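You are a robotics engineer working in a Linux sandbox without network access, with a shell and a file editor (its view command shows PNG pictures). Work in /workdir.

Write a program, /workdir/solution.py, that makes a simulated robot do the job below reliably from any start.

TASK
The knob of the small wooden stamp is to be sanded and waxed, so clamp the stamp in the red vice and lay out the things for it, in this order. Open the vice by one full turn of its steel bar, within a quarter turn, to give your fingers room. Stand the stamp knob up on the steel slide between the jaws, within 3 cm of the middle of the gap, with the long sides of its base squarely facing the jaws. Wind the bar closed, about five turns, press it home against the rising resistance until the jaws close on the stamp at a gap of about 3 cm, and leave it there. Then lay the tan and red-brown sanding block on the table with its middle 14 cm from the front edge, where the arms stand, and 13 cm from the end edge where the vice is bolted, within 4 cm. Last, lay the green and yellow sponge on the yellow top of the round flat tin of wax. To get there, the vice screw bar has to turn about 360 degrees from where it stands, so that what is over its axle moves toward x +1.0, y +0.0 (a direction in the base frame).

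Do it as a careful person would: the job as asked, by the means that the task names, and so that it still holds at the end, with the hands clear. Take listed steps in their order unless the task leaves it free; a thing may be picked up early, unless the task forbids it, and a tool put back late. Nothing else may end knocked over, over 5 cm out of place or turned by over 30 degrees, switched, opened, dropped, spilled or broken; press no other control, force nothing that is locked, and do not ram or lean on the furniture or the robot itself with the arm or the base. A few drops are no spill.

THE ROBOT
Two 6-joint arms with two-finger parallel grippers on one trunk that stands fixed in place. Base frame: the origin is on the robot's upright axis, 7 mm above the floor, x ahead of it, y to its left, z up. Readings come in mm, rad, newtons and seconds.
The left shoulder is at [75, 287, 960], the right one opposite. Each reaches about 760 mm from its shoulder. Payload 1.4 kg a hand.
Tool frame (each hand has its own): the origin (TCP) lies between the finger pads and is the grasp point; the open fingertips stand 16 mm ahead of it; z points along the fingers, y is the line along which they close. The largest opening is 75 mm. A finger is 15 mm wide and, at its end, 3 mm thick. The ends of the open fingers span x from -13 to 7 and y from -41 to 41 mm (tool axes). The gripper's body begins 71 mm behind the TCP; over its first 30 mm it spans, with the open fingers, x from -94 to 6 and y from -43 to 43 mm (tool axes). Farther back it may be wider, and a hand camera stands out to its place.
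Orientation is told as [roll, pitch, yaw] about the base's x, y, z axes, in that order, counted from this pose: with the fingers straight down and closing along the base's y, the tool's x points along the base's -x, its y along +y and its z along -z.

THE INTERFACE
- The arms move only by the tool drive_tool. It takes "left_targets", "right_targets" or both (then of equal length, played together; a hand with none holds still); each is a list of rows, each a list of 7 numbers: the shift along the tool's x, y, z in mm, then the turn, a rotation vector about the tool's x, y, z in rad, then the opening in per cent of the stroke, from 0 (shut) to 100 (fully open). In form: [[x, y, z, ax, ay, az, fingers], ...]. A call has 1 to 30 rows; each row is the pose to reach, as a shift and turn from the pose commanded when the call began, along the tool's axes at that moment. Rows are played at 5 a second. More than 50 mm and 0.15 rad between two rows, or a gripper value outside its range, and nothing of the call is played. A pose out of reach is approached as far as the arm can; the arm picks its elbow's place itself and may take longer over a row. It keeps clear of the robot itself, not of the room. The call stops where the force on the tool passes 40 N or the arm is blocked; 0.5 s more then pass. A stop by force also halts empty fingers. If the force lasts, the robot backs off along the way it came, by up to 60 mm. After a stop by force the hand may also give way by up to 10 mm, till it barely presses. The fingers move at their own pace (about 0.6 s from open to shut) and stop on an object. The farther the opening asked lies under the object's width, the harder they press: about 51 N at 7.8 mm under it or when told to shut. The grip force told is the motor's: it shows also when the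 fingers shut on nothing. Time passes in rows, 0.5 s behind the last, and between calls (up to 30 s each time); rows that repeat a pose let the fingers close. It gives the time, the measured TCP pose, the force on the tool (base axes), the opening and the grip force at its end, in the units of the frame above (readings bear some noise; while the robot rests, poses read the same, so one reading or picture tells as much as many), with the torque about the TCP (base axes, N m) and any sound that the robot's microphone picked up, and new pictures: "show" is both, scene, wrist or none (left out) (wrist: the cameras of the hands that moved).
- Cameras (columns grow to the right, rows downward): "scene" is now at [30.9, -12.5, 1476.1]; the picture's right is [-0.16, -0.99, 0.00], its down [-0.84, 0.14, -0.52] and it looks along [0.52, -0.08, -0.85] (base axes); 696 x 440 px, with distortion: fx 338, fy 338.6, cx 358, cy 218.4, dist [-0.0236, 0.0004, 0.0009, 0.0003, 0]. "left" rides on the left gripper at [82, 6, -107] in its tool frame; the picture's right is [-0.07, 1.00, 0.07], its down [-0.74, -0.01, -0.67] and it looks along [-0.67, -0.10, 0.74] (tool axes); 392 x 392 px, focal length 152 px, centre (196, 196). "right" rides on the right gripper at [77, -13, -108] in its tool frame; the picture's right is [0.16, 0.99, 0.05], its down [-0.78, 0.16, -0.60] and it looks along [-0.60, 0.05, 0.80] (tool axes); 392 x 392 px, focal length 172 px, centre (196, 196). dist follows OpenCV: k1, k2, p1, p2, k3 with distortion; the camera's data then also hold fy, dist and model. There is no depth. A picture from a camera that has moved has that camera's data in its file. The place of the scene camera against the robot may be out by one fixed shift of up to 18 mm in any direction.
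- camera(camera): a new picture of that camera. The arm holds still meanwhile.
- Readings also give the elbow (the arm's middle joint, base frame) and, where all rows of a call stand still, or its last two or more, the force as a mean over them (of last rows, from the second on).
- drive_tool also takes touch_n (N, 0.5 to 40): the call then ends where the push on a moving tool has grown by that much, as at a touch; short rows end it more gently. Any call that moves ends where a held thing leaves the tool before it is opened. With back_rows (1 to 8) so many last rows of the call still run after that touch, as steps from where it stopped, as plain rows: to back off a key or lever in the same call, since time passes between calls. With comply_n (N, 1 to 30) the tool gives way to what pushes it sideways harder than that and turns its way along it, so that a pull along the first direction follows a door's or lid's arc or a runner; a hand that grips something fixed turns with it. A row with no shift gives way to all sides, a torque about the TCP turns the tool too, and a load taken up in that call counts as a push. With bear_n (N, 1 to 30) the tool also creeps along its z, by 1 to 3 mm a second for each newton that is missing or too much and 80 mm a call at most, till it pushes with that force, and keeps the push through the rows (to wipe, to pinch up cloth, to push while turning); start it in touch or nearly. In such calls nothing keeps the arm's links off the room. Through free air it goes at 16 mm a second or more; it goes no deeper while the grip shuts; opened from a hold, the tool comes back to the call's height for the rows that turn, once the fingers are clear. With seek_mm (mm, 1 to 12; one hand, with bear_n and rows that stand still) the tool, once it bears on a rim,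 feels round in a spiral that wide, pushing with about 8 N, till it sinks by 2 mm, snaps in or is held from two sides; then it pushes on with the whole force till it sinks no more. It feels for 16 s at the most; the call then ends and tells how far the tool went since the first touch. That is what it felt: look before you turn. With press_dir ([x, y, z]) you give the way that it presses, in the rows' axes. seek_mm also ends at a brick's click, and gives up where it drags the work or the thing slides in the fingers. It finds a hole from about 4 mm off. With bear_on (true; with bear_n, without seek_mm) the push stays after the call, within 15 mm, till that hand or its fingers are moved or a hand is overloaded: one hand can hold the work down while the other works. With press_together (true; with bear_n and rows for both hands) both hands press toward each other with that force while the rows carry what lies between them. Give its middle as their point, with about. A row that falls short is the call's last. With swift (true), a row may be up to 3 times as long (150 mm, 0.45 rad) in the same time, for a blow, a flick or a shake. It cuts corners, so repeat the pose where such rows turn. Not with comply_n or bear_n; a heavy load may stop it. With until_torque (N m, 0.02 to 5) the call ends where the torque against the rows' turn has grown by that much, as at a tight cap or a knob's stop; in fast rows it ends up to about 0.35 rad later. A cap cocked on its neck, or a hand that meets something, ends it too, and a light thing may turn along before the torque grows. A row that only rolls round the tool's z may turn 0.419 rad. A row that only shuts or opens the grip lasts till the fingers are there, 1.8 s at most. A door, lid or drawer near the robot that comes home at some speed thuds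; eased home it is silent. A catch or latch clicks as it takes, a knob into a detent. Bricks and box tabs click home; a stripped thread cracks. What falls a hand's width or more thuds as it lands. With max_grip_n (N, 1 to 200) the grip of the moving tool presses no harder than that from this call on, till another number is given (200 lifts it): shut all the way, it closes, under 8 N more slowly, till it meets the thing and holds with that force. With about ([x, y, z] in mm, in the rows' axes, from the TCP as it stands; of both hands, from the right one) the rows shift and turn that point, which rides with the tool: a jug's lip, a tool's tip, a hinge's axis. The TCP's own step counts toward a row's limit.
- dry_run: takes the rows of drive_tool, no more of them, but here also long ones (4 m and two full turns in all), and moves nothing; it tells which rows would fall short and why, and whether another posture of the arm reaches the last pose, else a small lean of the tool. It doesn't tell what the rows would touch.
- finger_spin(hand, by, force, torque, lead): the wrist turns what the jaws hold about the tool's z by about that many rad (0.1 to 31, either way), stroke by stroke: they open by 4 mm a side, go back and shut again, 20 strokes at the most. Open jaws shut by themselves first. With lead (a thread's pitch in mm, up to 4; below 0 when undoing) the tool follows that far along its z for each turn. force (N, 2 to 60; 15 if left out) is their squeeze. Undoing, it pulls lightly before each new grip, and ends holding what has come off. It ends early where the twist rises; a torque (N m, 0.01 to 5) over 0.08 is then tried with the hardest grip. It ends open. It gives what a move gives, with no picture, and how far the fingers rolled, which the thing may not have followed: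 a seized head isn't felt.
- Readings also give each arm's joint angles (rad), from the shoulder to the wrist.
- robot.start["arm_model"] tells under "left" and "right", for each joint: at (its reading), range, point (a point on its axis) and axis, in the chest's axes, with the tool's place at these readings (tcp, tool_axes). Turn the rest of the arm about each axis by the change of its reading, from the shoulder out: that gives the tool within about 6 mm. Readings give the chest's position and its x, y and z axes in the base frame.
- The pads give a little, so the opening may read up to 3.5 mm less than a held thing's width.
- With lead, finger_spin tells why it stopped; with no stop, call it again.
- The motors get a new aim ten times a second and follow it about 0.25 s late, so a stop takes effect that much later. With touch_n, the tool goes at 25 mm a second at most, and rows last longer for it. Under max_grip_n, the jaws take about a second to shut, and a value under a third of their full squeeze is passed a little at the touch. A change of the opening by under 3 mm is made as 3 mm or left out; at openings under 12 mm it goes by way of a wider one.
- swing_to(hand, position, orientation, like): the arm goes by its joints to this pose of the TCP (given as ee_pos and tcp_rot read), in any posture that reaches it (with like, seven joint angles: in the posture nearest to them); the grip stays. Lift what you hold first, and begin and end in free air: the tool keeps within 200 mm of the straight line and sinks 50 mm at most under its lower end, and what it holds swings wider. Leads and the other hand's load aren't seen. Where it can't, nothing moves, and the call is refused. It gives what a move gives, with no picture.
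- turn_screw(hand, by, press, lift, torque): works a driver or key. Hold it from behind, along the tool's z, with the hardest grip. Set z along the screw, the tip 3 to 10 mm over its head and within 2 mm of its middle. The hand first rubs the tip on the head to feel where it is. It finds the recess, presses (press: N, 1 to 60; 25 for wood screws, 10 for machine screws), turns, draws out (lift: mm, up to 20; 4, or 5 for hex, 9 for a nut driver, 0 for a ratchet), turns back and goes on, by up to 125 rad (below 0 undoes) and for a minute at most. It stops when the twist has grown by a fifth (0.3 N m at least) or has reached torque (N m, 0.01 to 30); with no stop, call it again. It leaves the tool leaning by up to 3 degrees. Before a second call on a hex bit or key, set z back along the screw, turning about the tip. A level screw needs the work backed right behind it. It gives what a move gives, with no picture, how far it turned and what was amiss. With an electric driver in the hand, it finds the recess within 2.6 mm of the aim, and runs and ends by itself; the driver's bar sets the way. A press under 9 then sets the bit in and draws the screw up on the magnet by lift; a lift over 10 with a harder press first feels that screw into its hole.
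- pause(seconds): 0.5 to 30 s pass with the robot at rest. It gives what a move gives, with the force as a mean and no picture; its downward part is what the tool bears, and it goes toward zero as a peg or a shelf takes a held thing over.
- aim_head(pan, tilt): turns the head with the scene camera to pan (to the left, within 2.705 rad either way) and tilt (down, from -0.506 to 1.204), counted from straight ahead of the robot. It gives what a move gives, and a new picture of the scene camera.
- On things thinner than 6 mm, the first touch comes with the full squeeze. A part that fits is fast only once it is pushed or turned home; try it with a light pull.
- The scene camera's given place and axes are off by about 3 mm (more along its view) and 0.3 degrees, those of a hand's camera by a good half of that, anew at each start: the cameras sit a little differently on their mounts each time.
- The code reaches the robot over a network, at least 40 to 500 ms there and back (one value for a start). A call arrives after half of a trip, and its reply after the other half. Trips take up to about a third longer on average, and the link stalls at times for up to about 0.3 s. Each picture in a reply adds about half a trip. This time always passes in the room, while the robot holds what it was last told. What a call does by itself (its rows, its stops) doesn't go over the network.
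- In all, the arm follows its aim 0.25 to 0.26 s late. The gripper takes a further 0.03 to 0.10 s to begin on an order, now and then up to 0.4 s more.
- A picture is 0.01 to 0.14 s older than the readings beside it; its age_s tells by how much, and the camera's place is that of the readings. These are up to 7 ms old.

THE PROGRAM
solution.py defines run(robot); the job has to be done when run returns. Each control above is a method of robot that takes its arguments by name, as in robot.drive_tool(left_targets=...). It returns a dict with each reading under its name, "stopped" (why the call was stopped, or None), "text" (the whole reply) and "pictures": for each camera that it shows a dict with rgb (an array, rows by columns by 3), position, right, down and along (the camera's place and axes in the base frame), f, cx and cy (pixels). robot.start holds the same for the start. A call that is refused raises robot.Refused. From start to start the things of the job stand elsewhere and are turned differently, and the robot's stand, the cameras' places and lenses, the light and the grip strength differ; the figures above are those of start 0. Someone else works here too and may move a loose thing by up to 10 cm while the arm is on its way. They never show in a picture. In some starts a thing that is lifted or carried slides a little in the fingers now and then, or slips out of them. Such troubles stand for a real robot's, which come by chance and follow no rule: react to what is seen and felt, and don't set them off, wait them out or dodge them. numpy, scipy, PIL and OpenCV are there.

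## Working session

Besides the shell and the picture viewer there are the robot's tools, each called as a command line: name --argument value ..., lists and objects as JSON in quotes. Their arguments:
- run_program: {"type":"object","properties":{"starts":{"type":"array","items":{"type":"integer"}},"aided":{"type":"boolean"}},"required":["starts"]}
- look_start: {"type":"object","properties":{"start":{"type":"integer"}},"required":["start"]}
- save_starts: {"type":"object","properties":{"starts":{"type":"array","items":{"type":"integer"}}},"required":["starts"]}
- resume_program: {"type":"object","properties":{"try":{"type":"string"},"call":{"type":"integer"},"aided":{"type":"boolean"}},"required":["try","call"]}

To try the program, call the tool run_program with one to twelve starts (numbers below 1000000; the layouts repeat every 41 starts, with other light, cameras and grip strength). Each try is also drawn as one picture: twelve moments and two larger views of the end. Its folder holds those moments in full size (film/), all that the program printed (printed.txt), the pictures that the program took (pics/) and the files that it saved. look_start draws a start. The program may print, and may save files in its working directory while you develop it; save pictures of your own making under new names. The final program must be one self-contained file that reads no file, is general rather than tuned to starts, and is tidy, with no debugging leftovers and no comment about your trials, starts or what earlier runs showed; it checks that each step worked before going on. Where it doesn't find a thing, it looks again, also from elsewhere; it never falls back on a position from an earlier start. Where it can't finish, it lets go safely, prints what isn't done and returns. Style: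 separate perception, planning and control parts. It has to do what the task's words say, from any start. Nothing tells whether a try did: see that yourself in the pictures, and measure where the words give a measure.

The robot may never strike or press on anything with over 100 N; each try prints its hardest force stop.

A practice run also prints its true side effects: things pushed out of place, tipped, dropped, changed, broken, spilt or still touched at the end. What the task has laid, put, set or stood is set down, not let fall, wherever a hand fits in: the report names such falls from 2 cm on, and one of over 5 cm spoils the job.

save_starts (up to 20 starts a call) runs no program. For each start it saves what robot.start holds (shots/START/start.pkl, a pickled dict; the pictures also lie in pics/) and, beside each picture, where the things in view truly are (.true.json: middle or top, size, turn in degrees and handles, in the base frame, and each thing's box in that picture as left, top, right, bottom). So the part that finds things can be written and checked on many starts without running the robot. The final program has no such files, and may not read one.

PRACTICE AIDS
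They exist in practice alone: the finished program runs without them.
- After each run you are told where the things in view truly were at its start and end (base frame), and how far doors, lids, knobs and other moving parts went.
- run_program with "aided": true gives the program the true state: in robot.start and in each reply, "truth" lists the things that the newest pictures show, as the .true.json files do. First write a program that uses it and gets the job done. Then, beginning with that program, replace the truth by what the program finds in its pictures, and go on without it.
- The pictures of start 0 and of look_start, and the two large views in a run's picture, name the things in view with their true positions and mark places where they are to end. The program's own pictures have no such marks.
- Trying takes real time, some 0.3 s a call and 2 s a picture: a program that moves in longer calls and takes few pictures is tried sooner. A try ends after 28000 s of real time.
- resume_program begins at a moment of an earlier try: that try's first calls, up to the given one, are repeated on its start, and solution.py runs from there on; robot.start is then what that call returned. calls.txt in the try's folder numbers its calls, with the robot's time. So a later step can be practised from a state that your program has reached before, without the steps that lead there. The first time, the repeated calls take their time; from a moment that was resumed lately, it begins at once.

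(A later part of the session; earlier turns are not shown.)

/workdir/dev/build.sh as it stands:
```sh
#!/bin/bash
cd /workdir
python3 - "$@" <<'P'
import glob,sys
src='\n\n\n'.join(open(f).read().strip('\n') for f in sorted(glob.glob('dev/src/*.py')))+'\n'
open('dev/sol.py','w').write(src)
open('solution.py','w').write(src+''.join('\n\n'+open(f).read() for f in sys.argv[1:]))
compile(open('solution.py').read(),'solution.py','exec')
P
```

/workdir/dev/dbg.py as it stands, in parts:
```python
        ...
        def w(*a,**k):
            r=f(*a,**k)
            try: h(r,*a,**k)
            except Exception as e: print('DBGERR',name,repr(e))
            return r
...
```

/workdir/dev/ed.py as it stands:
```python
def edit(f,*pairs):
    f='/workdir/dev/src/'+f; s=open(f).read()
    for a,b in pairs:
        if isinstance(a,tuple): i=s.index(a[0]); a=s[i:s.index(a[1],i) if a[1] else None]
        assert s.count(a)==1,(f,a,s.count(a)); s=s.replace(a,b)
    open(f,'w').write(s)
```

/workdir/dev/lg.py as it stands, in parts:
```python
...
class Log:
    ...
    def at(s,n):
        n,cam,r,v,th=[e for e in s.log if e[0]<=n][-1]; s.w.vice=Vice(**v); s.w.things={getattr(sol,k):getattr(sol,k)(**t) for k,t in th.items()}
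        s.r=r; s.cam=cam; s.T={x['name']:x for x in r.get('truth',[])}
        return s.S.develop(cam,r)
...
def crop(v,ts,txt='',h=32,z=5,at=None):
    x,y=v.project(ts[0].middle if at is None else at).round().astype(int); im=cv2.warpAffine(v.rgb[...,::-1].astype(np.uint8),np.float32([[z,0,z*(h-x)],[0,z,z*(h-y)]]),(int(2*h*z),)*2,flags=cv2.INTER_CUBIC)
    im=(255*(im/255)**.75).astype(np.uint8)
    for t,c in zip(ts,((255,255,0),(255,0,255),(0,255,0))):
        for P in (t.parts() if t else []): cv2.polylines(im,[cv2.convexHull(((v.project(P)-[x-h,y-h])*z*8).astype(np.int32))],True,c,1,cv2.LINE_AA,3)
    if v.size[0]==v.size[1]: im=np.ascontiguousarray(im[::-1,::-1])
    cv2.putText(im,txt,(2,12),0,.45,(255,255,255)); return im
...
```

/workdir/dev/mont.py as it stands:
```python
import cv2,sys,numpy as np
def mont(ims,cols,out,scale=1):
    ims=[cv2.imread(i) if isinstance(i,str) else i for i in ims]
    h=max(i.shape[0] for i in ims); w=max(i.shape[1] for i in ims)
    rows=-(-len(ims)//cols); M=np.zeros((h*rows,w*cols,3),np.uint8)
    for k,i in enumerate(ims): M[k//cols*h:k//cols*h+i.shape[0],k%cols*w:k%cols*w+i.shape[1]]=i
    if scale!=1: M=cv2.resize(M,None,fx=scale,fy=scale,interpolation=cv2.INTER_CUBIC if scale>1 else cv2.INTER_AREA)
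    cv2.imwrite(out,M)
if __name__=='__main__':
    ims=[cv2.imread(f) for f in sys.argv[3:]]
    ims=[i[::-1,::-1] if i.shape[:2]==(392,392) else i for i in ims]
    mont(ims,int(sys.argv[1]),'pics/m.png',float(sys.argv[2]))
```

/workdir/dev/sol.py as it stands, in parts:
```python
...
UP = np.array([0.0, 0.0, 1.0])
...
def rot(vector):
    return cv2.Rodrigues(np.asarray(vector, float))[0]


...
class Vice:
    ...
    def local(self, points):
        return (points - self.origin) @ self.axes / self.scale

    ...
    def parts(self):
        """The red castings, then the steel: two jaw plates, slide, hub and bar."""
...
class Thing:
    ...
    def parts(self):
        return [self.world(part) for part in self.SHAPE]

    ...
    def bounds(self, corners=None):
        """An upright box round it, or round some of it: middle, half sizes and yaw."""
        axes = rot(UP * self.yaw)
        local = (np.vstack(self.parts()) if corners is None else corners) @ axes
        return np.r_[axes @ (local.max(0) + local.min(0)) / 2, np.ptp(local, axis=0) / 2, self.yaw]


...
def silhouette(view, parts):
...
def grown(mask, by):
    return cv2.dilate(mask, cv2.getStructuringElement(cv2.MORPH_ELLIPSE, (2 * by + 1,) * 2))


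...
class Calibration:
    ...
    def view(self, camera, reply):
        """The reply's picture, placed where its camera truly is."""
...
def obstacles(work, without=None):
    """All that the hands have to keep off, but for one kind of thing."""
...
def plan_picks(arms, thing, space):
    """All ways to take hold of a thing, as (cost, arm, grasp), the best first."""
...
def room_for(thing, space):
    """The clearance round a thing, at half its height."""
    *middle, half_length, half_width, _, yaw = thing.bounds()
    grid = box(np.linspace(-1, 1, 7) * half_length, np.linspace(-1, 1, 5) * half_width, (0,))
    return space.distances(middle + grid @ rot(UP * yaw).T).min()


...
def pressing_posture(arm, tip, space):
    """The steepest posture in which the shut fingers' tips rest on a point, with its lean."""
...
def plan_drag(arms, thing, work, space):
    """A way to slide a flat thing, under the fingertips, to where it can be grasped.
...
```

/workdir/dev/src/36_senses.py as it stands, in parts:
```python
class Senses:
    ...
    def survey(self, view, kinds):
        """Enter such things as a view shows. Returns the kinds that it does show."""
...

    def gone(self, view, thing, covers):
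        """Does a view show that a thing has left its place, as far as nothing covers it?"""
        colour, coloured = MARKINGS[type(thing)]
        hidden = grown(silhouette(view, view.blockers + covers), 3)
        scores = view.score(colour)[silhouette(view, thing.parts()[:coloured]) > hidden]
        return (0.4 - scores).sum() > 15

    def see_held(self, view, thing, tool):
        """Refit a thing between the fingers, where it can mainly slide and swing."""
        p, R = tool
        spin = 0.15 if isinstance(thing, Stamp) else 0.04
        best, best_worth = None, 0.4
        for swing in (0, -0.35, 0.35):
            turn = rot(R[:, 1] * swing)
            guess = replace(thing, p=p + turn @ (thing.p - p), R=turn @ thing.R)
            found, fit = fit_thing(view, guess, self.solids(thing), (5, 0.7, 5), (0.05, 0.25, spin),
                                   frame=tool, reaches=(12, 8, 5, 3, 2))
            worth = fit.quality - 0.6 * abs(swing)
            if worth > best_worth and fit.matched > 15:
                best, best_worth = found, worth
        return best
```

run_program --starts '[127,160,143,154,128,125]' --aided true

```text
start 127: the program ran to its end; ended at 1658 s after 974 calls; force stops 0; side effects: none; picture: runs/022_start127/film.png
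truly, at the start (base frame, mm): vice screw bar middle [249.0, -577.0, 788.0], turned to 3400.0 degrees (shut 0.0, open 200.0); grade stamp middle [335.0, -263.0, 781.0], turned 44.0 degrees; vice jaw middle [299.0, -527.0, 811.0], slid to 54.0 (shut 0.0, open 76.0); sanding block middle [537.0, -321.0, 760.0], turned 80.0 degrees; right front corner of the table top [330.0, -182.0, 745.0], turned -135.0 degrees; scouring sponge middle [448.0, -166.0, 760.0]; tin of table wax middle [344.0, -86.0, 755.0], turned -141.0 degrees; disc sander plug middle [605.0, -650.0, 874.0], turned -135.0 degrees
truly, at the end (base frame, mm): vice screw bar middle [269.0, -557.0, 788.0], turned to 1624.1 degrees (shut 0.0, open 200.0); grade stamp middle [331.0, -499.0, 841.0], turned 137.0 degrees; vice jaw middle [319.0, -507.0, 811.0], slid to 25.8 (shut 0.0, open 76.0); sanding block middle [286.0, -250.0, 760.0], turned 65.0 degrees; right front corner of the table top [330.0, -182.0, 745.0], turned -135.0 degrees; scouring sponge middle [348.0, -87.0, 780.0]; tin of table wax middle [344.0, -86.0, 755.0], turned -141.0 degrees
truly, parts that move: vice screw bar turns from 0 (shut) to 200 (open) degrees: 3400 at the start, 1624.1 to 3762 on the way, 1624.1 at the end; vice jaw slides from 0 (shut) to 76 (open) mm: 54 at the start, 25.8 to 59.8 on the way, 25.8 at the end; sander switch turns from -22 (shut) to 22 (open) degrees: -22 at the start, -22 to -22 on the way, -22 at the end; moisture meter power key slides from 0 (shut) to 1 (open) mm: -0 at the start, -0 to -0 on the way, -0 at the end; sanding disc turns from 0 (shut) to 360 (open) degrees: 0 at the start, 0 to 0 on the way, 0 at the end
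0.5  2.  -0.8]
#796 PUTBACK True
#799 loc sponge [-118  358    0] y0 t0 err[4 4 2]
#800 loc tin [-299  303    0] y60 t0 err[3 4 3] -25 t0
#803  conf sponge q0.96 m90 w0.93 [-122  358   -2] y1 t0 err[1 7 0]
#808  conf sponge q0.90 m101 w0.89 [-119  357   -3] y1 t0 err[ 2  5 -1]
#813 TAKE sponge right cost 2.3 True width 55.2 of 62
#815  held q0.57 m54 [-297  301   60] y29 t1 err[-1  7  0] (array([ 0.4, -0.3, -2.6]), array([ 0.5, -1.3,  0.4]))
#817 GONE
#820  held q0.78 m73 [-118  355   36] y0 t3 err[3 5 1] (array([-1.7,  0.1, -1.5]), array([-0.2,  3.4, -0.1]))
#833 SET sponge True [-119  361    4] y0 t1 err[1 7 5] off [3.3 2.4 3.6]
#833 PUTBACK True
#836 loc sponge [-114  361    0] y-1 t0 err[4 4 2]
#837 loc tin [-299  303    0] y81 t0 err[3 4 3] -3 t0
#840  conf sponge q0.94 m91 w0.92 [-118  360   -3] y-0 t0 err[ 1  6 -1]
#844  conf sponge q0.90 m102 w0.90 [-117  360   -3] y-0 t0 err[ 2  5 -1]
#854 TAKE sponge right cost 2.3 True width 55.0 of 62
#857  held q0.63 m58 [-301  301   59] y29 t2 err[-1  7 -1] (array([ 2.5, -0.6, -0.4]), array([ 0.4, -1.9, -0.1]))
#859 GONE
#862  held q0.73 m66 [-115  360   40] y-0 t3 err[3 5 0] (array([-3.2, -0.2, -1.3]), array([0.2, 3.4, 0.3]))
#874 SET sponge True [-114  367   10] y-0 t2 err[ 0  8 12] off [6.5 2.7 9.7]
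#874 PUTBACK True
#877 loc sponge [-109  367    0] y0 t0 err[4 5 2]
#878 loc tin [-299  303    0] y82 t0 err[3 4 3] -2 t0
#881  conf sponge q0.95 m92 w0.92 [-114  366   -2] y-0 t0 err[0 7 0]
#886  conf sponge q0.84 m93 w0.89 [-111  366   -3] y0 t0 err[ 2  5 -1]
#896 TAKE sponge right cost 2.3 True width 55.4 of 62
#899  held q0.59 m56 [-301  301   60] y30 t2 err[-1  8  0] (array([ 2.6, -0.5,  1.7]), array([ 0.7, -1.5,  0. ]))
#901 GONE
#903  held q0.78 m73 [-112  367   43] y-0 t3 err[2 5 0] (array([-1.9,  0. , -2.3]), array([0.5, 3.6, 0.9]))
#915 SET sponge True [-109  368    5] y1 t1 err[1 8 6] off [2.7 0.1 4.4]
#915 PUTBACK True
#918 loc sponge [-104  368    0] y-0 t0 err[5 5 2]
#919 loc tin [-299  303    0] y60 t0 err[3 4 3] -24 t0
#922  conf sponge q0.94 m90 w0.92 [-108  366   -3] y-0 t0 err[ 1  6 -1]
#926  conf sponge q0.82 m93 w0.87 [-106  367   -3] y0 t0 err[ 3  6 -1]
#937 TAKE sponge right cost 2.3 True width 55.0 of 62
#940  held q0.60 m56 [-302  299   61] y30 t2 err[-1  7  0] (array([ 3.2, -0.3, -0.4]), array([-0.3, -1.9, -0.3]))
#952 SET sponge True [-299  306   24] y30 t0 err[1 8 5] off [2.4 2.6 0.4]
#955 find tin None
#955 loc sponge [-295  306   24] y30 t0 err[4 5 5]
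The job is done.
#955 cpu 205

start 160: the program ran to its end; ended at 988 s after 656 calls; force stops 0; side effects: grade stamp tipped; picture: runs/022_start160/film.png
truly, at the start (base frame, mm): vice screw bar middle [228.0, -605.0, 781.0], turned to 3400.0 degrees (shut 0.0, open 200.0); grade stamp middle [366.0, -359.0, 774.0], turned -159.0 degrees; vice jaw middle [282.0, -560.0, 804.0], slid to 53.6 (shut 0.0, open 76.0); sanding block middle [453.0, -415.0, 752.0], turned 175.0 degrees; right front corner of the table top [343.0, -222.0, 738.0], turned -141.0 degrees; scouring sponge middle [475.0, -197.0, 753.0]; tin of table wax middle [421.0, -96.0, 748.0], turned -140.0 degrees
truly, at the end (base frame, mm): vice screw bar middle [223.0, -609.0, 781.0], turned to 3752.4 degrees (shut 0.0, open 200.0); grade stamp middle [256.0, -280.0, 752.0], turned 42.0 degrees; vice jaw middle [278.0, -564.0, 804.0], slid to 59.1 (shut 0.0, open 76.0); sanding block middle [453.0, -415.0, 752.0], turned 175.0 degrees; right front corner of the table top [343.0, -222.0, 738.0], turned -141.0 degrees; scouring sponge middle [475.0, -197.0, 753.0]; tin of table wax middle [421.0, -96.0, 748.0], turned -140.0 degrees
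truly, parts that move: vice screw bar turns from 0 (shut) to 200 (open) degrees: 3400 at the start, 3400 to 3752.4 on the way, 3752.4 at the end; vice jaw slides from 0 (shut) to 76 (open) mm: 53.6 at the start, 53.6 to 59.1 on the way, 59.1 at the end; sander switch turns from -22 (shut) to 22 (open) degrees: -22 at the start, -22 to -22 on the way, -22 at the end; moisture meter power key slides from 0 (shut) to 1 (open) mm: -0 at the start, -0 to -0 on the way, -0 at the end; sanding disc turns from 0 (shut) to 360 (open) degrees: 0 at the start, 0 to 0 on the way, 0 at the end
208  113   13] y-88 t90 err[14  0 -2] -0 t90
#339  conf stamp q0.92 m79 w0.79 [-206  111   11] y-88 t90 err[14 -2 -4] -0 t90
#347 TAKE stamp right cost 1.6 True width 27.0 of 28
#349  held q0.68 m17 [-205  105   53] y-89 t92 err[16 -3 -6] -5 t90 (array([-4.5, -1.1,  0.8]), array([ 3.1, -2.6, -0. ]))
#364 SET stamp True [-208  111    7] y-90 t90 err[16 -1 -7] -3 t90 off [ 1.6  2.5 -7.2]
#367 loc stamp [-213  112   15] y-87 t90 err[13  1  0] -0 t90
#370  conf stamp q0.99 m79 w0.78 [-215  110   13] y-87 t90 err[10  2 -2] -0 t90
#374  conf stamp q0.89 m79 w0.81 [-212  111   11] y-87 t90 err[12  0 -4] -0 t90
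#382 TAKE stamp right cost 1.8 True width 27.0 of 28
#384  held q0.76 m19 [-206  107   55] y-89 t92 err[14 -1 -4] -3 t90 (array([-2.5, -0.6,  0.4]), array([ 1.1, -2.4,  0.1]))
#397 SET stamp True [-208  111    7] y90 t89 err[15  0 -7] -2 t90 off [ 1.7  2.1 -7.1]
#400 loc stamp [-210  112   15] y-89 t90 err[13  2  0] -0 t90
#403  conf stamp q0.97 m74 w0.76 [-209  111   12] y-89 t90 err[13  1 -3] -0 t90
#407  conf stamp q0.86 m74 w0.78 [-207  111   10] y-89 t90 err[15 -1 -5] 0 t90
#415 TAKE stamp right cost 1.6 True width 27.0 of 28
#417  held q0.68 m17 [-204  107   54] y88 t92 err[14 -3 -6] -5 t90 (array([-3.9, -1.7,  0.6]), array([ 1. , -1.7,  1.8]))
#433 SET stamp True [-206  110    7] y90 t90 err[15 -2 -8] -5 t90 off [ 2.3  0.3 -7.4]
#436 loc stamp [-211  115   15] y-85 t90 err[13  2  0] 0 t90
#439  conf stamp q0.99 m79 w0.78 [-212  112   13] y-86 t90 err[11  1 -2] -0 t90
#443  conf stamp q0.93 m84 w0.82 [-211  114   12] y-85 t90 err[13  1 -3] 1 t90
#451 TAKE stamp right cost 1.8 True width 27.0 of 28
#453  held q0.76 m22 [-202  111   54] y-89 t93 err[15 -2 -5] -1 t90 (array([-4.4, -0.6, -0.2]), array([ 1.4, -2.5, -0.4]))
#469 SET stamp True [-204  114    8] y90 t90 err[16  0 -6] -0 t90 off [ 5.9  1.1 -6.2]
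#472 loc stamp [-208  112   15] y90 t90 err[12  2  0] -0 t90
#475  conf stamp q1.00 m76 w0.77 [-206  111   12] y90 t90 err[12  0 -3] -1 t90
#479  conf stamp q0.92 m79 w0.80 [-205  111   11] y-90 t90 err[13 -1 -4] -0 t90
#489 TAKE stamp right cost 1.6 True width 27.0 of 28
#491  held q0.63 m17 [-205  107   52] y88 t91 err[14 -1 -5] -4 t90 (array([-1. , -1.5,  1.1]), array([-0.1, -1. ,  2.7]))
#506 SET stamp True [-205  112    8] y90 t90 err[16 -2 -6] -2 t90 off [ 4.1  0.5 -6.2]
Stopped: the stamp doesn't get to its place. Not done: standing the stamp in the vice, closing the vice, laying out the sanding block, laying the sponge on the tin.
#508 cpu 142

start 143: the program ran to its end; ended at 747 s after 546 calls; force stops 0; side effects: none; picture: runs/022_start143/film.png
truly, at the start (base frame, mm): vice screw bar middle [305.0, -562.0, 799.0], turned to 3400.0 degrees (shut 0.0, open 200.0); grade stamp middle [379.0, -251.0, 791.0], turned 81.0 degrees; vice jaw middle [354.0, -509.0, 822.0], slid to 54.7 (shut 0.0, open 77.0); sanding block middle [548.0, -371.0, 768.0], turned -127.0 degrees; right front corner of the table top [371.0, -158.0, 755.0], turned -133.0 degrees; scouring sponge middle [528.0, -172.0, 770.0]; tin of table wax middle [470.0, -55.0, 765.0], turned -38.0 degrees
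truly, at the end (base frame, mm): vice screw bar middle [324.0, -541.0, 799.0], turned to 1627.1 degrees (shut 0.0, open 200.0); grade stamp middle [386.0, -480.0, 852.0], turned 137.0 degrees; vice jaw middle [374.0, -488.0, 822.0], slid to 26.2 (shut 0.0, open 77.0); sanding block middle [318.0, -236.0, 768.0], turned -115.0 degrees; right front corner of the table top [371.0, -158.0, 755.0], turned -133.0 degrees; scouring sponge middle [473.0, -47.0, 791.0]; tin of table wax middle [470.0, -55.0, 765.0], turned -38.0 degrees
truly, parts that move: vice screw bar turns from 0 (shut) to 200 (open) degrees: 3400 at the start, 1627.1 to 3757.4 on the way, 1627.1 at the end; vice jaw slides from 0 (shut) to 77 (open) mm: 54.7 at the start, 26.2 to 60.5 on the way, 26.2 at the end; sander switch turns from -22 (shut) to 22 (open) degrees: -22 at the start, -22 to -22 on the way, -22 at the end; sanding disc turns from 0 (shut) to 360 (open) degrees: 0 at the start, 0 to 0 on the way, 0 at the end; moisture meter power key slides from 0 (shut) to 1 (open) mm: -0 at the start, -0 to -0 on the way, -0 at the end
e 0.967 gap 56.5 bar -18 [-372.   -8.] [-3.4 -0.8  2.2]
[31+0 c2.3 F6 3757+4]
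#98 wound 359 gap 62.5 Fmed 2.1 [-0.3  1.8  5.6  1.8  2.4  1.9]
#101 loc stamp [-161  158    0] y-47 t0 err[ 2 -4  2] 8 t0
#104  conf stamp q0.98 m64 w0.83 [-165  157    0] y-57 t0 err[-1 -1  2] -2 t0
#108  conf stamp q1.00 m81 w0.86 [-165  157   -1] y-57 t0 err[-1 -2  1] -2 t0
#117 TAKE stamp right cost 0.6 True width 27.5 of 29
#120  held q0.91 m79 [ -1 -32 148] y0 t8 err[-3 -4  0] -0 t8 (array([-2.1,  0. ,  0.5]), array([-0.3, -0.2, -0.3]))
#137 SET stamp True [  6 -45  61] y0 t8 err[0 0 1] -1 t0 off [ 4.8 -3.  -2.7]
#140  conf stamp q0.45 m40 w0.43 [ 17 -35  61] y26 t12 err[ 5 -4  0] 26 t0
#143  conf stamp q0.69 m72 w0.23 [  5 -44  61] y-0 t1 err[-2 -2  1] -1 t0
#230  settle 5.8/4.0 [-1.6 -5.5 -1. ]
#323  settle 7.3/4.0 [-1.9 -6.9 -1.7]
#371  settle 6.6/4.0 [-2.3 -5.7 -2.3]
#419  settle 7.7/4.0 [-1.7 -7.3 -1.9]
[82+0 c3.0 F11 1627-3]
#431 wound 2137 gap 26.8 Fmed 1.7 [ 2.3  2.8  4.7  6.5  8.4 10.7]
#434  conf stamp q0.63 m49 w0.43 [  8 -16  62] y-8 t5 err[-4 -7  1] -8 t6
#437 loc sanding block [ 48 187   0] y-84 t0 err[-1 -3  3] -0 t0
#440  conf sanding block q0.95 m91 w0.92 [ 49 186  -5] y-85 t0 err[-1 -5 -2] -1 t0
#445  conf sanding block q0.00 m0 w0.00 None
#445 TAKE sanding block right cost 2.3 False width 75.0 of 59
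#448 loc sanding block [136 227   0] y-87 t0 err[-1 -3  3] 0 t0
#451  conf sanding block q0.97 m84 w0.91 [137 230  -5] y-88 t0 err[ 1 -1 -3] -1 t0
#456  conf sanding block q0.96 m97 w0.93 [136 233  -4] y-88 t0 err[ 3  2 -2] -1 t0
#468 TAKE sanding block right cost 4.8 True width 57.8 of 59
#470  held q0.47 m39 [-226  123   39] y-73 t1 err[3 6 1] -1 t2 (array([-1.6, -0.4, -3.3]), array([0.5, 0.2, 0.6]))
#485 SET sanding block True [-223  134    0] y-73 t2 err[3 5 2] -1 t0 off [ 7.5  2.4 -0. ]
#488 loc sanding block [-222  125    0] y-72 t0 err[-1 -1  3] -1 t0
#489 loc sponge [-109  322    0] y-57 t0 err[-1 -3  2]
#490 loc tin [-237  369    0] y88 t0 err[-1 -2  3] 83 t0
#493  conf sponge q0.96 m91 w0.91 [-109  323   -2] y-57 t0 err[-1 -3  0]
#498  conf sponge q0.85 m100 w0.91 [-110  324   -2] y-58 t0 err[ 0 -2  0]
#508 TAKE sponge right cost 2.3 True width 54.5 of 63
#511  held q0.78 m78 [-235  363   59] y-72 t4 err[ 1 -4  2] (array([ 3. , -0.5, -3.2]), array([-0.3,  3. , -0.1]))
#525 SET sponge True [-236  375   35] y-72 t2 err[ 1 -7 14] off [ 5.2  3.5 10.4]
#529 find tin None
#529 loc sponge [-241  376   24] y-68 t0 err[-2 -2  4]
The job is done.
#529 cpu 85

start 154: the program ran to its end; ended at 613 s after 463 calls; force stops 0; side effects: none; picture: runs/022_start154/film.png
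truly, at the start (base frame, mm): vice screw bar middle [378.0, -599.0, 804.0], turned to 3400.0 degrees (shut 0.0, open 200.0); grade stamp middle [390.0, -289.0, 796.0], turned 6.0 degrees; vice jaw middle [423.0, -541.0, 827.0], slid to 55.5 (shut 0.0, open 78.0); sanding block middle [609.0, -299.0, 773.0], turned -99.0 degrees; right front corner of the table top [410.0, -185.0, 759.0], turned -128.0 degrees; scouring sponge middle [433.0, -185.0, 774.0]; tin of table wax middle [471.0, -48.0, 769.0], turned -167.0 degrees
truly, at the end (base frame, mm): vice screw bar middle [396.0, -576.0, 804.0], turned to 1634.8 degrees (shut 0.0, open 200.0); grade stamp middle [449.0, -508.0, 857.0], turned -37.0 degrees; vice jaw middle [441.0, -518.0, 827.0], slid to 26.7 (shut 0.0, open 78.0); sanding block middle [609.0, -366.0, 773.0], turned -99.0 degrees; right front corner of the table top [410.0, -185.0, 759.0], turned -128.0 degrees; scouring sponge middle [433.0, -185.0, 774.0]; tin of table wax middle [471.0, -48.0, 769.0], turned -167.0 degrees
truly, parts that move: vice screw bar turns from 0 (shut) to 200 (open) degrees: 3400 at the start, 1634.8 to 3751.2 on the way, 1634.8 at the end; vice jaw slides from 0 (shut) to 78 (open) mm: 55.5 at the start, 26.7 to 61.3 on the way, 26.7 at the end; sander switch turns from -22 (shut) to 22 (open) degrees: -22 at the start, -22 to -22 on the way, -22 at the end; moisture meter power key slides from 0 (shut) to 1 (open) mm: -0 at the start, -0 to -0 on the way, -0 at the end; sanding disc turns from 0 (shut) to 360 (open) degrees: 0 at the start, 0 to 0 on the way, 0 at the end
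#36 ready n11 scale 0.972 gap 56.8 bar -20 [-370.   -6.] [ 4.9  1.8 -0.5]

#103 wound 358 gap 62.8 Fmed 2.5 [ 4.5 -2.1  2.5  3.3  3.2  3.1]
#106 loc stamp [-188  126    0] y43 t0 err[ 2  0 -1] -1 t0
#109  conf stamp q0.93 m65 w0.80 [-192  126   -1] y43 t0 err[-1  2 -2] -1 t0
#113  conf stamp q0.77 m62 w0.79 [-192  126   -2] y45 t0 err[-1  2 -3] 1 t0
#120 TAKE stamp right cost 0.9 True width 27.9 of 29
#122  held q0.90 m88 [  2 -31 153] y-2 t8 err[ 5  1 -4] -0 t8 (array([-0.5, -0.4, -0.5]), array([ 2.7, -0.7,  2.3]))
#136 SET stamp True [ -1 -47  61] y-0 t8 err[ 6  5 -3] -0 t0 off [-1.   0.5 -3.3]
#139  conf stamp q0.96 m116 w0.41 [  0 -46  61] y1 t1 err[ 5  1 -2] 1 t0
[72+0 c1.5 F10 1635-3]
#431 wound 2126 gap 27.3 Fmed 2.1 [1.5 1.8 2.5 4.5 7.3 9.9]
#434  conf stamp q0.82 m106 w0.53 [ -1 -11  62] y1 t3 err[ 4  0 -2] 1 t3
#437 loc sanding block [ -5 256   0] y-60 t0 err[1 0 0] 1 t0
#440  conf sanding block q0.98 m87 w0.92 [ -7 260  -3] y-61 t0 err[ 1  4 -3] 0 t0
#445  conf sanding block q0.26 m14 w0.24 None
#445 DRAG right False 60 mm 0 [-52 216   0] y-60 t0 err[-59  64   0] 1 t0
#449 loc sanding block [ 38 203   0] y-60 t0 err[1 0 0] 1 t0
Stopped: the sanding block lies out of the hands' reach. Not done: laying out the sanding block, laying the sponge on the tin.
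#449 cpu 73

start 128: the program ran to its end; ended at 921 s after 655 calls; force stops 0; side effects: none; picture: runs/022_start128/film.png
truly, at the start (base frame, mm): vice screw bar middle [631.0, -76.0, 856.0], turned to 3400.0 degrees (shut 0.0, open 200.0); grade stamp middle [451.0, 192.0, 848.0], turned -75.0 degrees; vice jaw middle [636.0, 2.0, 881.0], slid to 59.1 (shut 0.0, open 83.0); sanding block middle [747.0, 339.0, 825.0], turned -69.0 degrees; right front corner of the table top [409.0, 305.0, 808.0], turned -93.0 degrees; scouring sponge middle [562.0, 400.0, 825.0]; tin of table wax middle [378.0, 375.0, 819.0], turned -143.0 degrees; moisture meter middle [698.0, 511.0, 822.0], turned -62.0 degrees; moisture meter power key middle [683.0, 541.0, 834.0], slid to -0.0 (shut 0.0, open 2.0)
truly, at the end (base frame, mm): vice screw bar middle [633.0, -45.0, 856.0], turned to 1630.9 degrees (shut 0.0, open 200.0); grade stamp middle [641.0, 47.0, 913.0], turned 178.0 degrees; vice jaw middle [638.0, 33.0, 881.0], slid to 28.3 (shut 0.0, open 83.0); sanding block middle [398.0, 196.0, 825.0], turned -60.0 degrees; right front corner of the table top [409.0, 305.0, 808.0], turned -93.0 degrees; scouring sponge middle [379.0, 374.0, 847.0]; tin of table wax middle [378.0, 375.0, 819.0], turned -143.0 degrees
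truly, parts that move: vice screw bar turns from 0 (shut) to 200 (open) degrees: 3400 at the start, 1630.9 to 3751.5 on the way, 1630.9 at the end; vice jaw slides from 0 (shut) to 83 (open) mm: 59.1 at the start, 28.3 to 65.2 on the way, 28.3 at the end; moisture meter power key slides from 0 (shut) to 2 (open) mm: -0 at the start, -0 to -0 on the way, -0 at the end; sander switch turns from -22 (shut) to 22 (open) degrees: -22 at the start, -22 to -22 on the way, -22 at the end; sanding disc turns from 0 (shut) to 360 (open) degrees: 0 at the start, 0 to 0 on the way, 0 at the end
 t0
#482 DRAG left True 200 mm 0 [-88 198   0] y-66 t0 err[ 2 -1  1] 6 t0
#485 loc sanding block [-87 195   0] y-72 t0 err[ 3 -4  1] 0 t0
#488  conf sanding block q0.98 m107 w0.93 [-87 191   1] y-72 t0 err[ 3 -8  2] -1 t0
#495  conf sanding block q0.94 m132 w0.95 [-87 190   2] y-73 t0 err[ 4 -9  3] -1 t0
#505 TAKE sanding block left cost 2.6 True width 65.2 of 65
#507  held q0.97 m119 [-239  116   38] y-57 t0 err[ 4 -6  3] -1 t0 (array([-1.2, -0.8, -2.7]), array([0.4, 0.5, 0.2]))
#518 SET sanding block True [-238  115   -1] y-57 t0 err[ 5 -7  0] -1 t0 off [ 0.2 -1.6 -1.3]
#521 loc sanding block [-240  118    0] y-56 t0 err[ 2 -4  1] -0 t0
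#522 loc sponge [-96 323   0] y-2 t0 err[ 3 -5  2]
#523 loc tin [-271  287    0] y2 t0 err[ 3 -4  4] -39 t0
#526  conf sponge q0.92 m94 w0.90 [-91 320  -2] y-2 t0 err[ 9 -8  0]
#531  conf sponge q0.77 m99 w0.84 [-91 321  -1] y-2 t0 err[ 9 -7  0]
#543 TAKE sponge left cost 1.8 True width 61.2 of 68
#545  held q0.51 m58 [-274  287   61] y-1 t4 err[ 6 -3  5] (array([ 1.2, -0.2, -4.9]), array([-0.9,  3.5, -0.5]))
#547 GONE
#550  held q0.58 m65 [-93 322  33] y-2 t1 err[ 6 -8  5] (array([ 0.3,  0.1, -0.6]), array([-0.2,  1.4,  0.6]))
#561 SET sponge True [-89 319   0] y-2 t0 err[ 4 -7  2] off [ 2.3 -1.6 -0.4]
#561 PUTBACK True
#564 loc sponge [-90 321   0] y-2 t0 err[ 3 -5  2]
#565 loc tin [-271  288    0] y39 t0 err[ 2 -4  4] -3 t0
#568  conf sponge q0.93 m95 w0.91 [-85 320  -1] y-3 t0 err[ 8 -7  1]
#574  conf sponge q0.80 m103 w0.84 [-85 318  -1] y-3 t0 err[ 8 -8  1]
#580 TAKE sponge left cost 1.8 True width 61.2 of 68
#582  held q0.37 m42 [-272  288   59] y-2 t1 err[ 6 -3  1] (array([ 1.5, -0. , -3.8]), array([-1. , -1.4, -0.3]))
#584 GONE
#586  held q0.59 m67 [-87 320  41] y-3 t4 err[ 6 -8  5] (array([-2. , -0.4, -3.8]), array([-0.2,  4.6, -0. ]))
#597 SET sponge True [-82 318   9] y-3 t1 err[ 4 -7 11] off [ 2.6 -1.   9.4]
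#597 PUTBACK True
#600 loc sponge [-83 319   0] y-1 t0 err[ 4 -5  2]
#601 loc tin [-271  288    0] y38 t0 err[ 2 -4  4] -3 t0
#604  conf sponge q0.90 m92 w0.89 [-79 317  -1] y-1 t0 err[ 8 -7  1]
#610  conf sponge q0.81 m106 w0.83 [-78 317  -1] y-1 t0 err[ 9 -7  1]
#618 TAKE sponge left cost 1.8 True width 61.2 of 68
#620  held q0.39 m44 [-273  289   60] y-0 t1 err[ 6 -3  0] (array([ 0.7,  0.1, -4.2]), array([-0.5, -1.5, -0.1]))
#635 SET sponge True [-266  289   28] y-1 t1 err[ 7 -2 10] off [5.5 0.9 4.6]
#638 find tin None
#638 loc sponge [-271  284   24] y-1 t0 err[ 1 -6  5]
The job is done.
#638 cpu 106

start 125: the program ran to its end; ended at 894 s after 594 calls; force stops 0; side effects: none; picture: runs/022_start125/film.png
truly, at the start (base frame, mm): vice screw bar middle [636.0, -279.0, 771.0], turned to 3400.0 degrees (shut 0.0, open 200.0); grade stamp middle [514.0, -14.0, 764.0], turned -163.0 degrees; vice jaw middle [639.0, -208.0, 794.0], slid to 53.6 (shut 0.0, open 76.0); sanding block middle [733.0, 88.0, 741.0], turned 160.0 degrees; right front corner of the table top [426.0, 61.0, 728.0], turned -92.0 degrees; scouring sponge middle [544.0, 149.0, 743.0]; tin of table wax middle [398.0, 140.0, 738.0], turned -11.0 degrees
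truly, at the end (base frame, mm): vice screw bar middle [637.0, -251.0, 771.0], turned to 1633.1 degrees (shut 0.0, open 200.0); grade stamp middle [641.0, -168.0, 823.0], turned 177.0 degrees; vice jaw middle [640.0, -181.0, 794.0], slid to 25.7 (shut 0.0, open 76.0); sanding block middle [434.0, -26.0, 741.0], turned 165.0 degrees; right front corner of the table top [426.0, 61.0, 728.0], turned -92.0 degrees; scouring sponge middle [402.0, 137.0, 763.0]; tin of table wax middle [398.0, 140.0, 738.0], turned -11.0 degrees
truly, parts that move: vice screw bar turns from 0 (shut) to 200 (open) degrees: 3400 at the start, 1633.1 to 3752.9 on the way, 1633.1 at the end; vice jaw slides from 0 (shut) to 76 (open) mm: 53.6 at the start, 25.7 to 59.1 on the way, 25.7 at the end; sander switch turns from -22 (shut) to 22 (open) degrees: -22 at the start, -22 to -22 on the way, -22 at the end; moisture meter power key slides from 0 (shut) to 1 (open) mm: -0 at the start, -0 to -0 on the way, -0 at the end; sanding disc turns from 0 (shut) to 360 (open) degrees: 0 at the start, 0 to 0 on the way, 0 at the end
#124  held q0.82 m89 [ -5 -33 154] y0 t10 err[ 0 -3 -1] 0 t8 (array([-4.6, -2. ,  1.3]), array([ 0.8,  1.4, -1.7]))
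#141 SET stamp True [  5 -41  61] y1 t7 err[0 5 0] 0 t0 off [ 4.9  4.8 -2.4]
#144  conf stamp q0.89 m112 w0.43 [ -1 -46  60] y2 t2 err[-4 -4 -1] 2 t0
[76+0 c2.1 F10 1633-6]
#449 wound 2133 gap 26.7 Fmed 1.6 [ 0.9  1.8  4.3  6.4  8.2 10. ]
#452  conf stamp q0.86 m87 w0.69 [-2 -9 63] y-1 t4 err[-5 -3  1] 0 t4
#455 loc sanding block [ 88 263   0] y-17 t0 err[-4 -3  1] 0 t0
#458  conf sanding block q0.99 m83 w0.92 [ 88 260  -5] y-18 t0 err[-4 -5 -3] 0 t0
#463  conf sanding block q0.95 m82 w0.91 [ 89 260  -6] y-18 t0 err[-2 -5 -4] 0 t0
#472 DRAG left True 100 mm 0 [ 13 338   0] y-17 t0 err[-11  -3   1] -6 t0
#475 loc sanding block [ 20 339   0] y-12 t0 err[-4 -3  1] -0 t0
#478  conf sanding block q0.98 m97 w0.94 [ 24 337  -5] y-12 t0 err[-1 -5 -4] -0 t0
#483  conf sanding block q0.00 m0 w0.01 None
#483 TAKE sanding block left cost 3.0 False width 74.9 of 59
#486 loc sanding block [ 99 362   0] y-11 t0 err[-4 -2  1] -0 t0
#489  conf sanding block q0.99 m86 w0.89 [100 360  -4] y-11 t0 err[-3 -4 -3] -1 t0
#494  conf sanding block q0.98 m102 w0.86 [100 360  -6] y-11 t0 err[-3 -4 -4] -0 t0
#502 DRAG left True 60 mm 0 [ 36 355   0] y-11 t0 err[-9 -4  1] 1 t0
#506 loc sanding block [ 41 356   0] y-12 t0 err[-4 -3  1] -0 t0
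#509  conf sanding block q0.99 m97 w0.95 [ 46 354  -5] y-13 t0 err[ 1 -5 -3] -1 t0
#514  conf sanding block q0.98 m118 w0.88 [ 46 352  -5] y-12 t0 err[ 1 -7 -3] -0 t0
#520  settle 6.3/1.2 [-2.9  0.5 -5.5]
#526 TAKE sanding block left cost 2.9 True width 57.3 of 59
#528  held q0.54 m61 [-224  130   42] y-12 t1 err[-2 -4  0] 1 t0 (array([-0.7, -0.6, -2.8]), array([-0.9,  0.6, -0.2]))
#542 SET sanding block True [-221  129    1] y-12 t0 err[-1 -5  2] 1 t0 off [ 1.  -0.5  0.6]
#545 loc sanding block [-224  132    0] y-14 t0 err[-4 -2  1] -1 t0
#546 loc sponge [-115  320    0] y-16 t0 err[-5 -2  1]
#547 loc tin [-269  305    0] y3 t0 err[-5 -3  2] 12 t0
#550  conf sponge q0.95 m86 w0.91 [-114  319   -4] y-16 t0 err[-3 -3 -3]
#555  conf sponge q0.86 m96 w0.88 [-113  319   -4] y-16 t0 err[-2 -4 -3]
#560 TAKE sponge left cost 2.0 True width 51.8 of 61
#562  held q0.51 m47 [-273  307   55] y-17 t5 err[-6 -3 -5] (array([5.1, 0.4, 0.7]), array([-1. , -5.7,  2.3]))
#574 SET sponge True [-266  303   25] y-15 t1 err[-6 -2  4] off [ 2.8 -2.   1.1]
#577 find tin None
#577 loc sponge [-266  302   24] y-17 t0 err[-5 -3  3]
The job is done.
#577 cpu 102
```

```bash
cd /workdir; head -30 runs/022_start160/printed.txt | cut -c1-170; grep -B4 -A3 "^#32[23] " runs/022_start143/trace.txt | cut -c1-150 | head -12; cat > dev/t31.py <<'E'
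from lg import *
ims=[]
for d,n in (('022_start127',858),('022_start127',859),('022_start128',546),('022_start128',547)):
    g=Log(d); v=g.at(n); t=g.w.things[Tin]; print(g.cam)
    v.rgb=v.rgb*(1-.5*silhouette(v,v.blockers)[...,None]*np.array([1,0,1]))
    ims.append(crop(v,[t],d,h=50 if g.cam=='scene' else 75,z=3 if g.cam=='scene' else 2))
mont(ims,4,'pics/m.png',1)
E
python3 dev/t31.py
```

```text
#38 ready n11 scale 0.946 gap 56.7 bar -22 [-372.   -8.] [15.3  0.3  0.6]

#104 wound 358 gap 62.6 Fmed 1.8 [ 2.1 -1.2  1.7  3.1  1.6  2.3]
#107 loc stamp [-108  149    0] y71 t0 err[14  1  0] 0 t0
#110  conf stamp q0.79 m54 w0.85 [-109  148   -1] y70 t0 err[13  1 -1] -2 t0
#114  conf stamp q0.82 m68 w0.83 [-108  148   -1] y71 t0 err[13  0 -2] -0 t0
#123 TAKE stamp right cost 0.8 True width 27.2 of 28
#124 STOP stopped in row 8 (right hand): the held thing left the tool; the commanded pose is now the measured one []
#124 ['heard: thud']
#129 loc stamp [-112  217   15] y34 t90 err[13  1  0] -1 t90
#132  conf stamp q0.99 m74 w0.82 [-113  218   13] y34 t90 err[14  3 -2] -1 t90
#137  conf stamp q0.99 m85 w0.85 [-113  218   13] y34 t90 err[14  3 -3] -0 t90
#148 TAKE stamp right cost 2.1 True width 27.0 of 28
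#150  held q0.29 m7 [-202  102   48] y86 t92 err[15 -3 -5] -8 t90 (array([-6. , -3.5,  3.7]), array([ 3.5, -1.8,  3.8]))
#165 SET stamp True [-207  110    6] y90 t89 err[13 -2 -8] -6 t90 off [ 1.5  0.6 -8.2]
#168 loc stamp [-211  117   15] y-83 t90 err[13  2  0] 0 t90
#171  conf stamp q0.97 m78 w0.78 [-211  116   13] y-83 t90 err[12  2 -2] 0 t90
#175  conf stamp q0.88 m78 w0.81 [-210  116   12] y-83 t90 err[12  1 -3] 1 t90
#183 TAKE stamp right cost 1.8 True width 27.0 of 28
#185  held q0.52 m17 [-202  105   50] y89 t92 err[14 -3 -6] -5 t88 (array([-5.8, -2.2,  1.8]), array([ 3.5, -1.3,  1.7]))
#201 SET stamp True [-207  110    6] y90 t89 err[14 -2 -9] -4 t90 off [ 1.5  0.6 -8.7]
#204 loc stamp [-211  113   15] y-86 t90 err[12  1  0] -1 t90
#207  conf stamp q1.00 m81 w0.78 [-211  111   13] y-86 t90 err[11  0 -2] -1 t90
#213  conf stamp q0.89 m80 w0.80 [-210  111   12] y-87 t90 err[12 -1 -3] -1 t90
#218 TAKE stamp right cost 1.8 True width 27.0 of 28
#220  held q0.52 m15 [-205  106   53] y90 t94 err[14 -3 -7] -5 t90 (array([-3. , -1.7,  1.7]), array([ 3.9, -3.2,  1.2]))
#233 SET stamp True [-210  107    6] y90 t89 err[12 -3 -8] -2 t90 off [-2.6  1.2 -8.6]
#236 loc stamp [-213  112   15] y-88 t90 err[13  1  0] 0 t90
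#239  conf stamp q0.97 m74 w0.76 [-212  112   12] y-88 t90 err[14  1 -3] 0 t90
#245  conf stamp q0.88 m76 w0.77 [-209  111   11] y-88 t90 err[14 -2 -4] 0 t90
#318 r stroke<wind<close_vice [  15.6 -153.5   95.8] aim [1.  0.5 7.2] dq [  2 -18  -1  10   7  -3] w 0.0 F [-1.  -0.8  1. ] sp 170
#319 r nudge<settle<stroke [  15.8 -153.4  101.5] aim [1.6 0.9 8.7] dq [  4 -23   0   6   8   0] w 0.0 F [-0.6 -0.6  1. ] sp 169
#320 r nudge<settle<stroke [  17.6 -136.7  104.8] aim [1.  1.  4.6] dq [  4 -15   1   2  -2   2] w 0.0 F [-0.1 -0.1  0.2] sp 183
#321 r nudge<settle<stroke [  17.6 -119.2  102.8] aim [0.8 0.2 3. ] dq [  4 -17   3   2 -14   5] w 0.0 F [-0.1 -0.3 -0.4] sp 198
#322 r nudge<settle<stroke [  20.  -110.5  101.6] aim [-2.4  7.7  4.4] dq [ 16 -16  10   7   6   8] w 0.0 F [ 0.8  2.3 -0.4] sp 212
#323 r trim<settle<stroke [  20.  -109.3  101.3] aim [-6.  13.7  6.3] dq [ 24 -11   6  36  28   5] w 0.0 F [-0.6  3.9 -0.2] sp 213
#324 r push_round<stroke<wind [  11.7 -109.5  101.7] aim [-11.3  13.9  11. ] dq [ 16 -21  10  74  46  -4] w 0.0 F [-4.9  1.2  1.7] sp 214
#325 r push_round<stroke<wind [   7.2 -109.1  102.3] aim [-14.2  18.7  13.2] dq [ 21 -20  21  73  66  16] w 0.0 F [-3.9  3.3  2.2] sp 213
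#326 r push_round<stroke<wind [  -9.6 -102.8  106.3] aim [-11.9  12.8   9.3] dq [ 12 -17  23  53  45   5] w 0.0 F [-3.3  1.8  1.9] sp 217
right
scene
left
scene
```

View /workdir/pics/m.png

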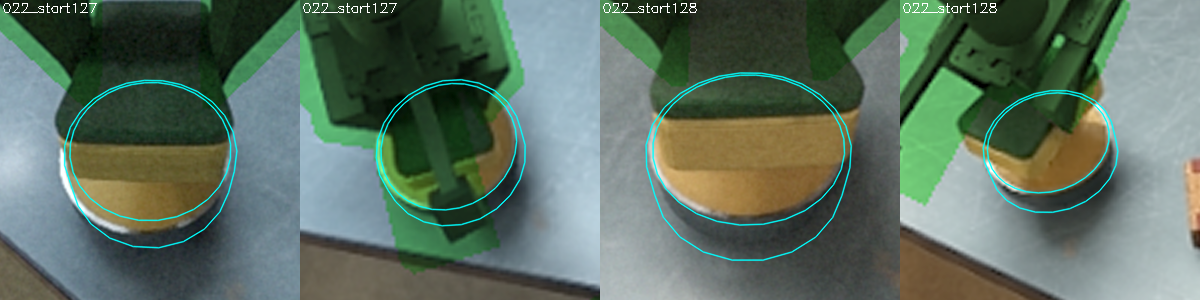

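```bash
cd /workdir && python3 - <<'E'
import sys; sys.path.insert(0,'dev')
from ed import edit
edit('36_senses.py',(('    def gone(self','    def see_held'),'''    def gone(self, view, thing, covers):
        """Does a view show bare table in a thing's place, as far as nothing covers it?"""
        hidden = silhouette(view, view.blockers + covers) | 1 - silhouette(view, thing.parts()[:1])
        bare = view.chroma[grown(hidden, 3) == 0] < 0.25
        return bare.sum() > 0.6 * len(bare) + 15

'''))
E
dev/build.sh; cat > dev/t32.py <<'E'
from lg import *
def plot(w,extra=(),arms=()):
    im=np.full((800,800,3),255,np.uint8); v=w.vice
    def px(p): l=v.local(np.r_[p[:2],0]); return (int(650-l[1]),int(330-l[0]))
    for b,c in [(b,(0,0,0)) for b in obstacles(w).boxes]+[(t.bounds(),(0,0,255)) for t in extra]:
        P=[px(b[:3]+rot(UP*b[6])@(b[3:6]*[x,y,0])) for x,y in((1,1),(1,-1),(-1,-1),(-1,1))]; cv2.polylines(im,[np.int32(P)],True,c if b[5]<50 else (200,0,0))
    for a in arms: cv2.circle(im,px(a.mount),8,(0,128,0),-1)
    return im
if __name__=='__main__':
    g=Log(sys.argv[1]); v=g.at(int(sys.argv[2])); g.S.survey(v,[Block]); A=list(g.S.calibration.arms.values())
    b=g.w.things[Block]; sp=obstacles(g.w,Block); print(room_for(b,sp),len(plan_picks(A,b,sp)),[pressing_posture(a,b.top,sp)[1] for a in A]); d=plan_drag(A,b,g.w,sp)
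    mont([cv2.resize(plot(g.w,[b]+([d[2]] if d else []),A),(440,440),interpolation=cv2.INTER_AREA),np.ascontiguousarray(v.rgb[:,128:568,::-1].astype(np.uint8))],2,'pics/m.png',1.2)
E
python3 dev/t32.py 022_start154 449
```

```text
14.52802170782386 0 [inf, inf]
```

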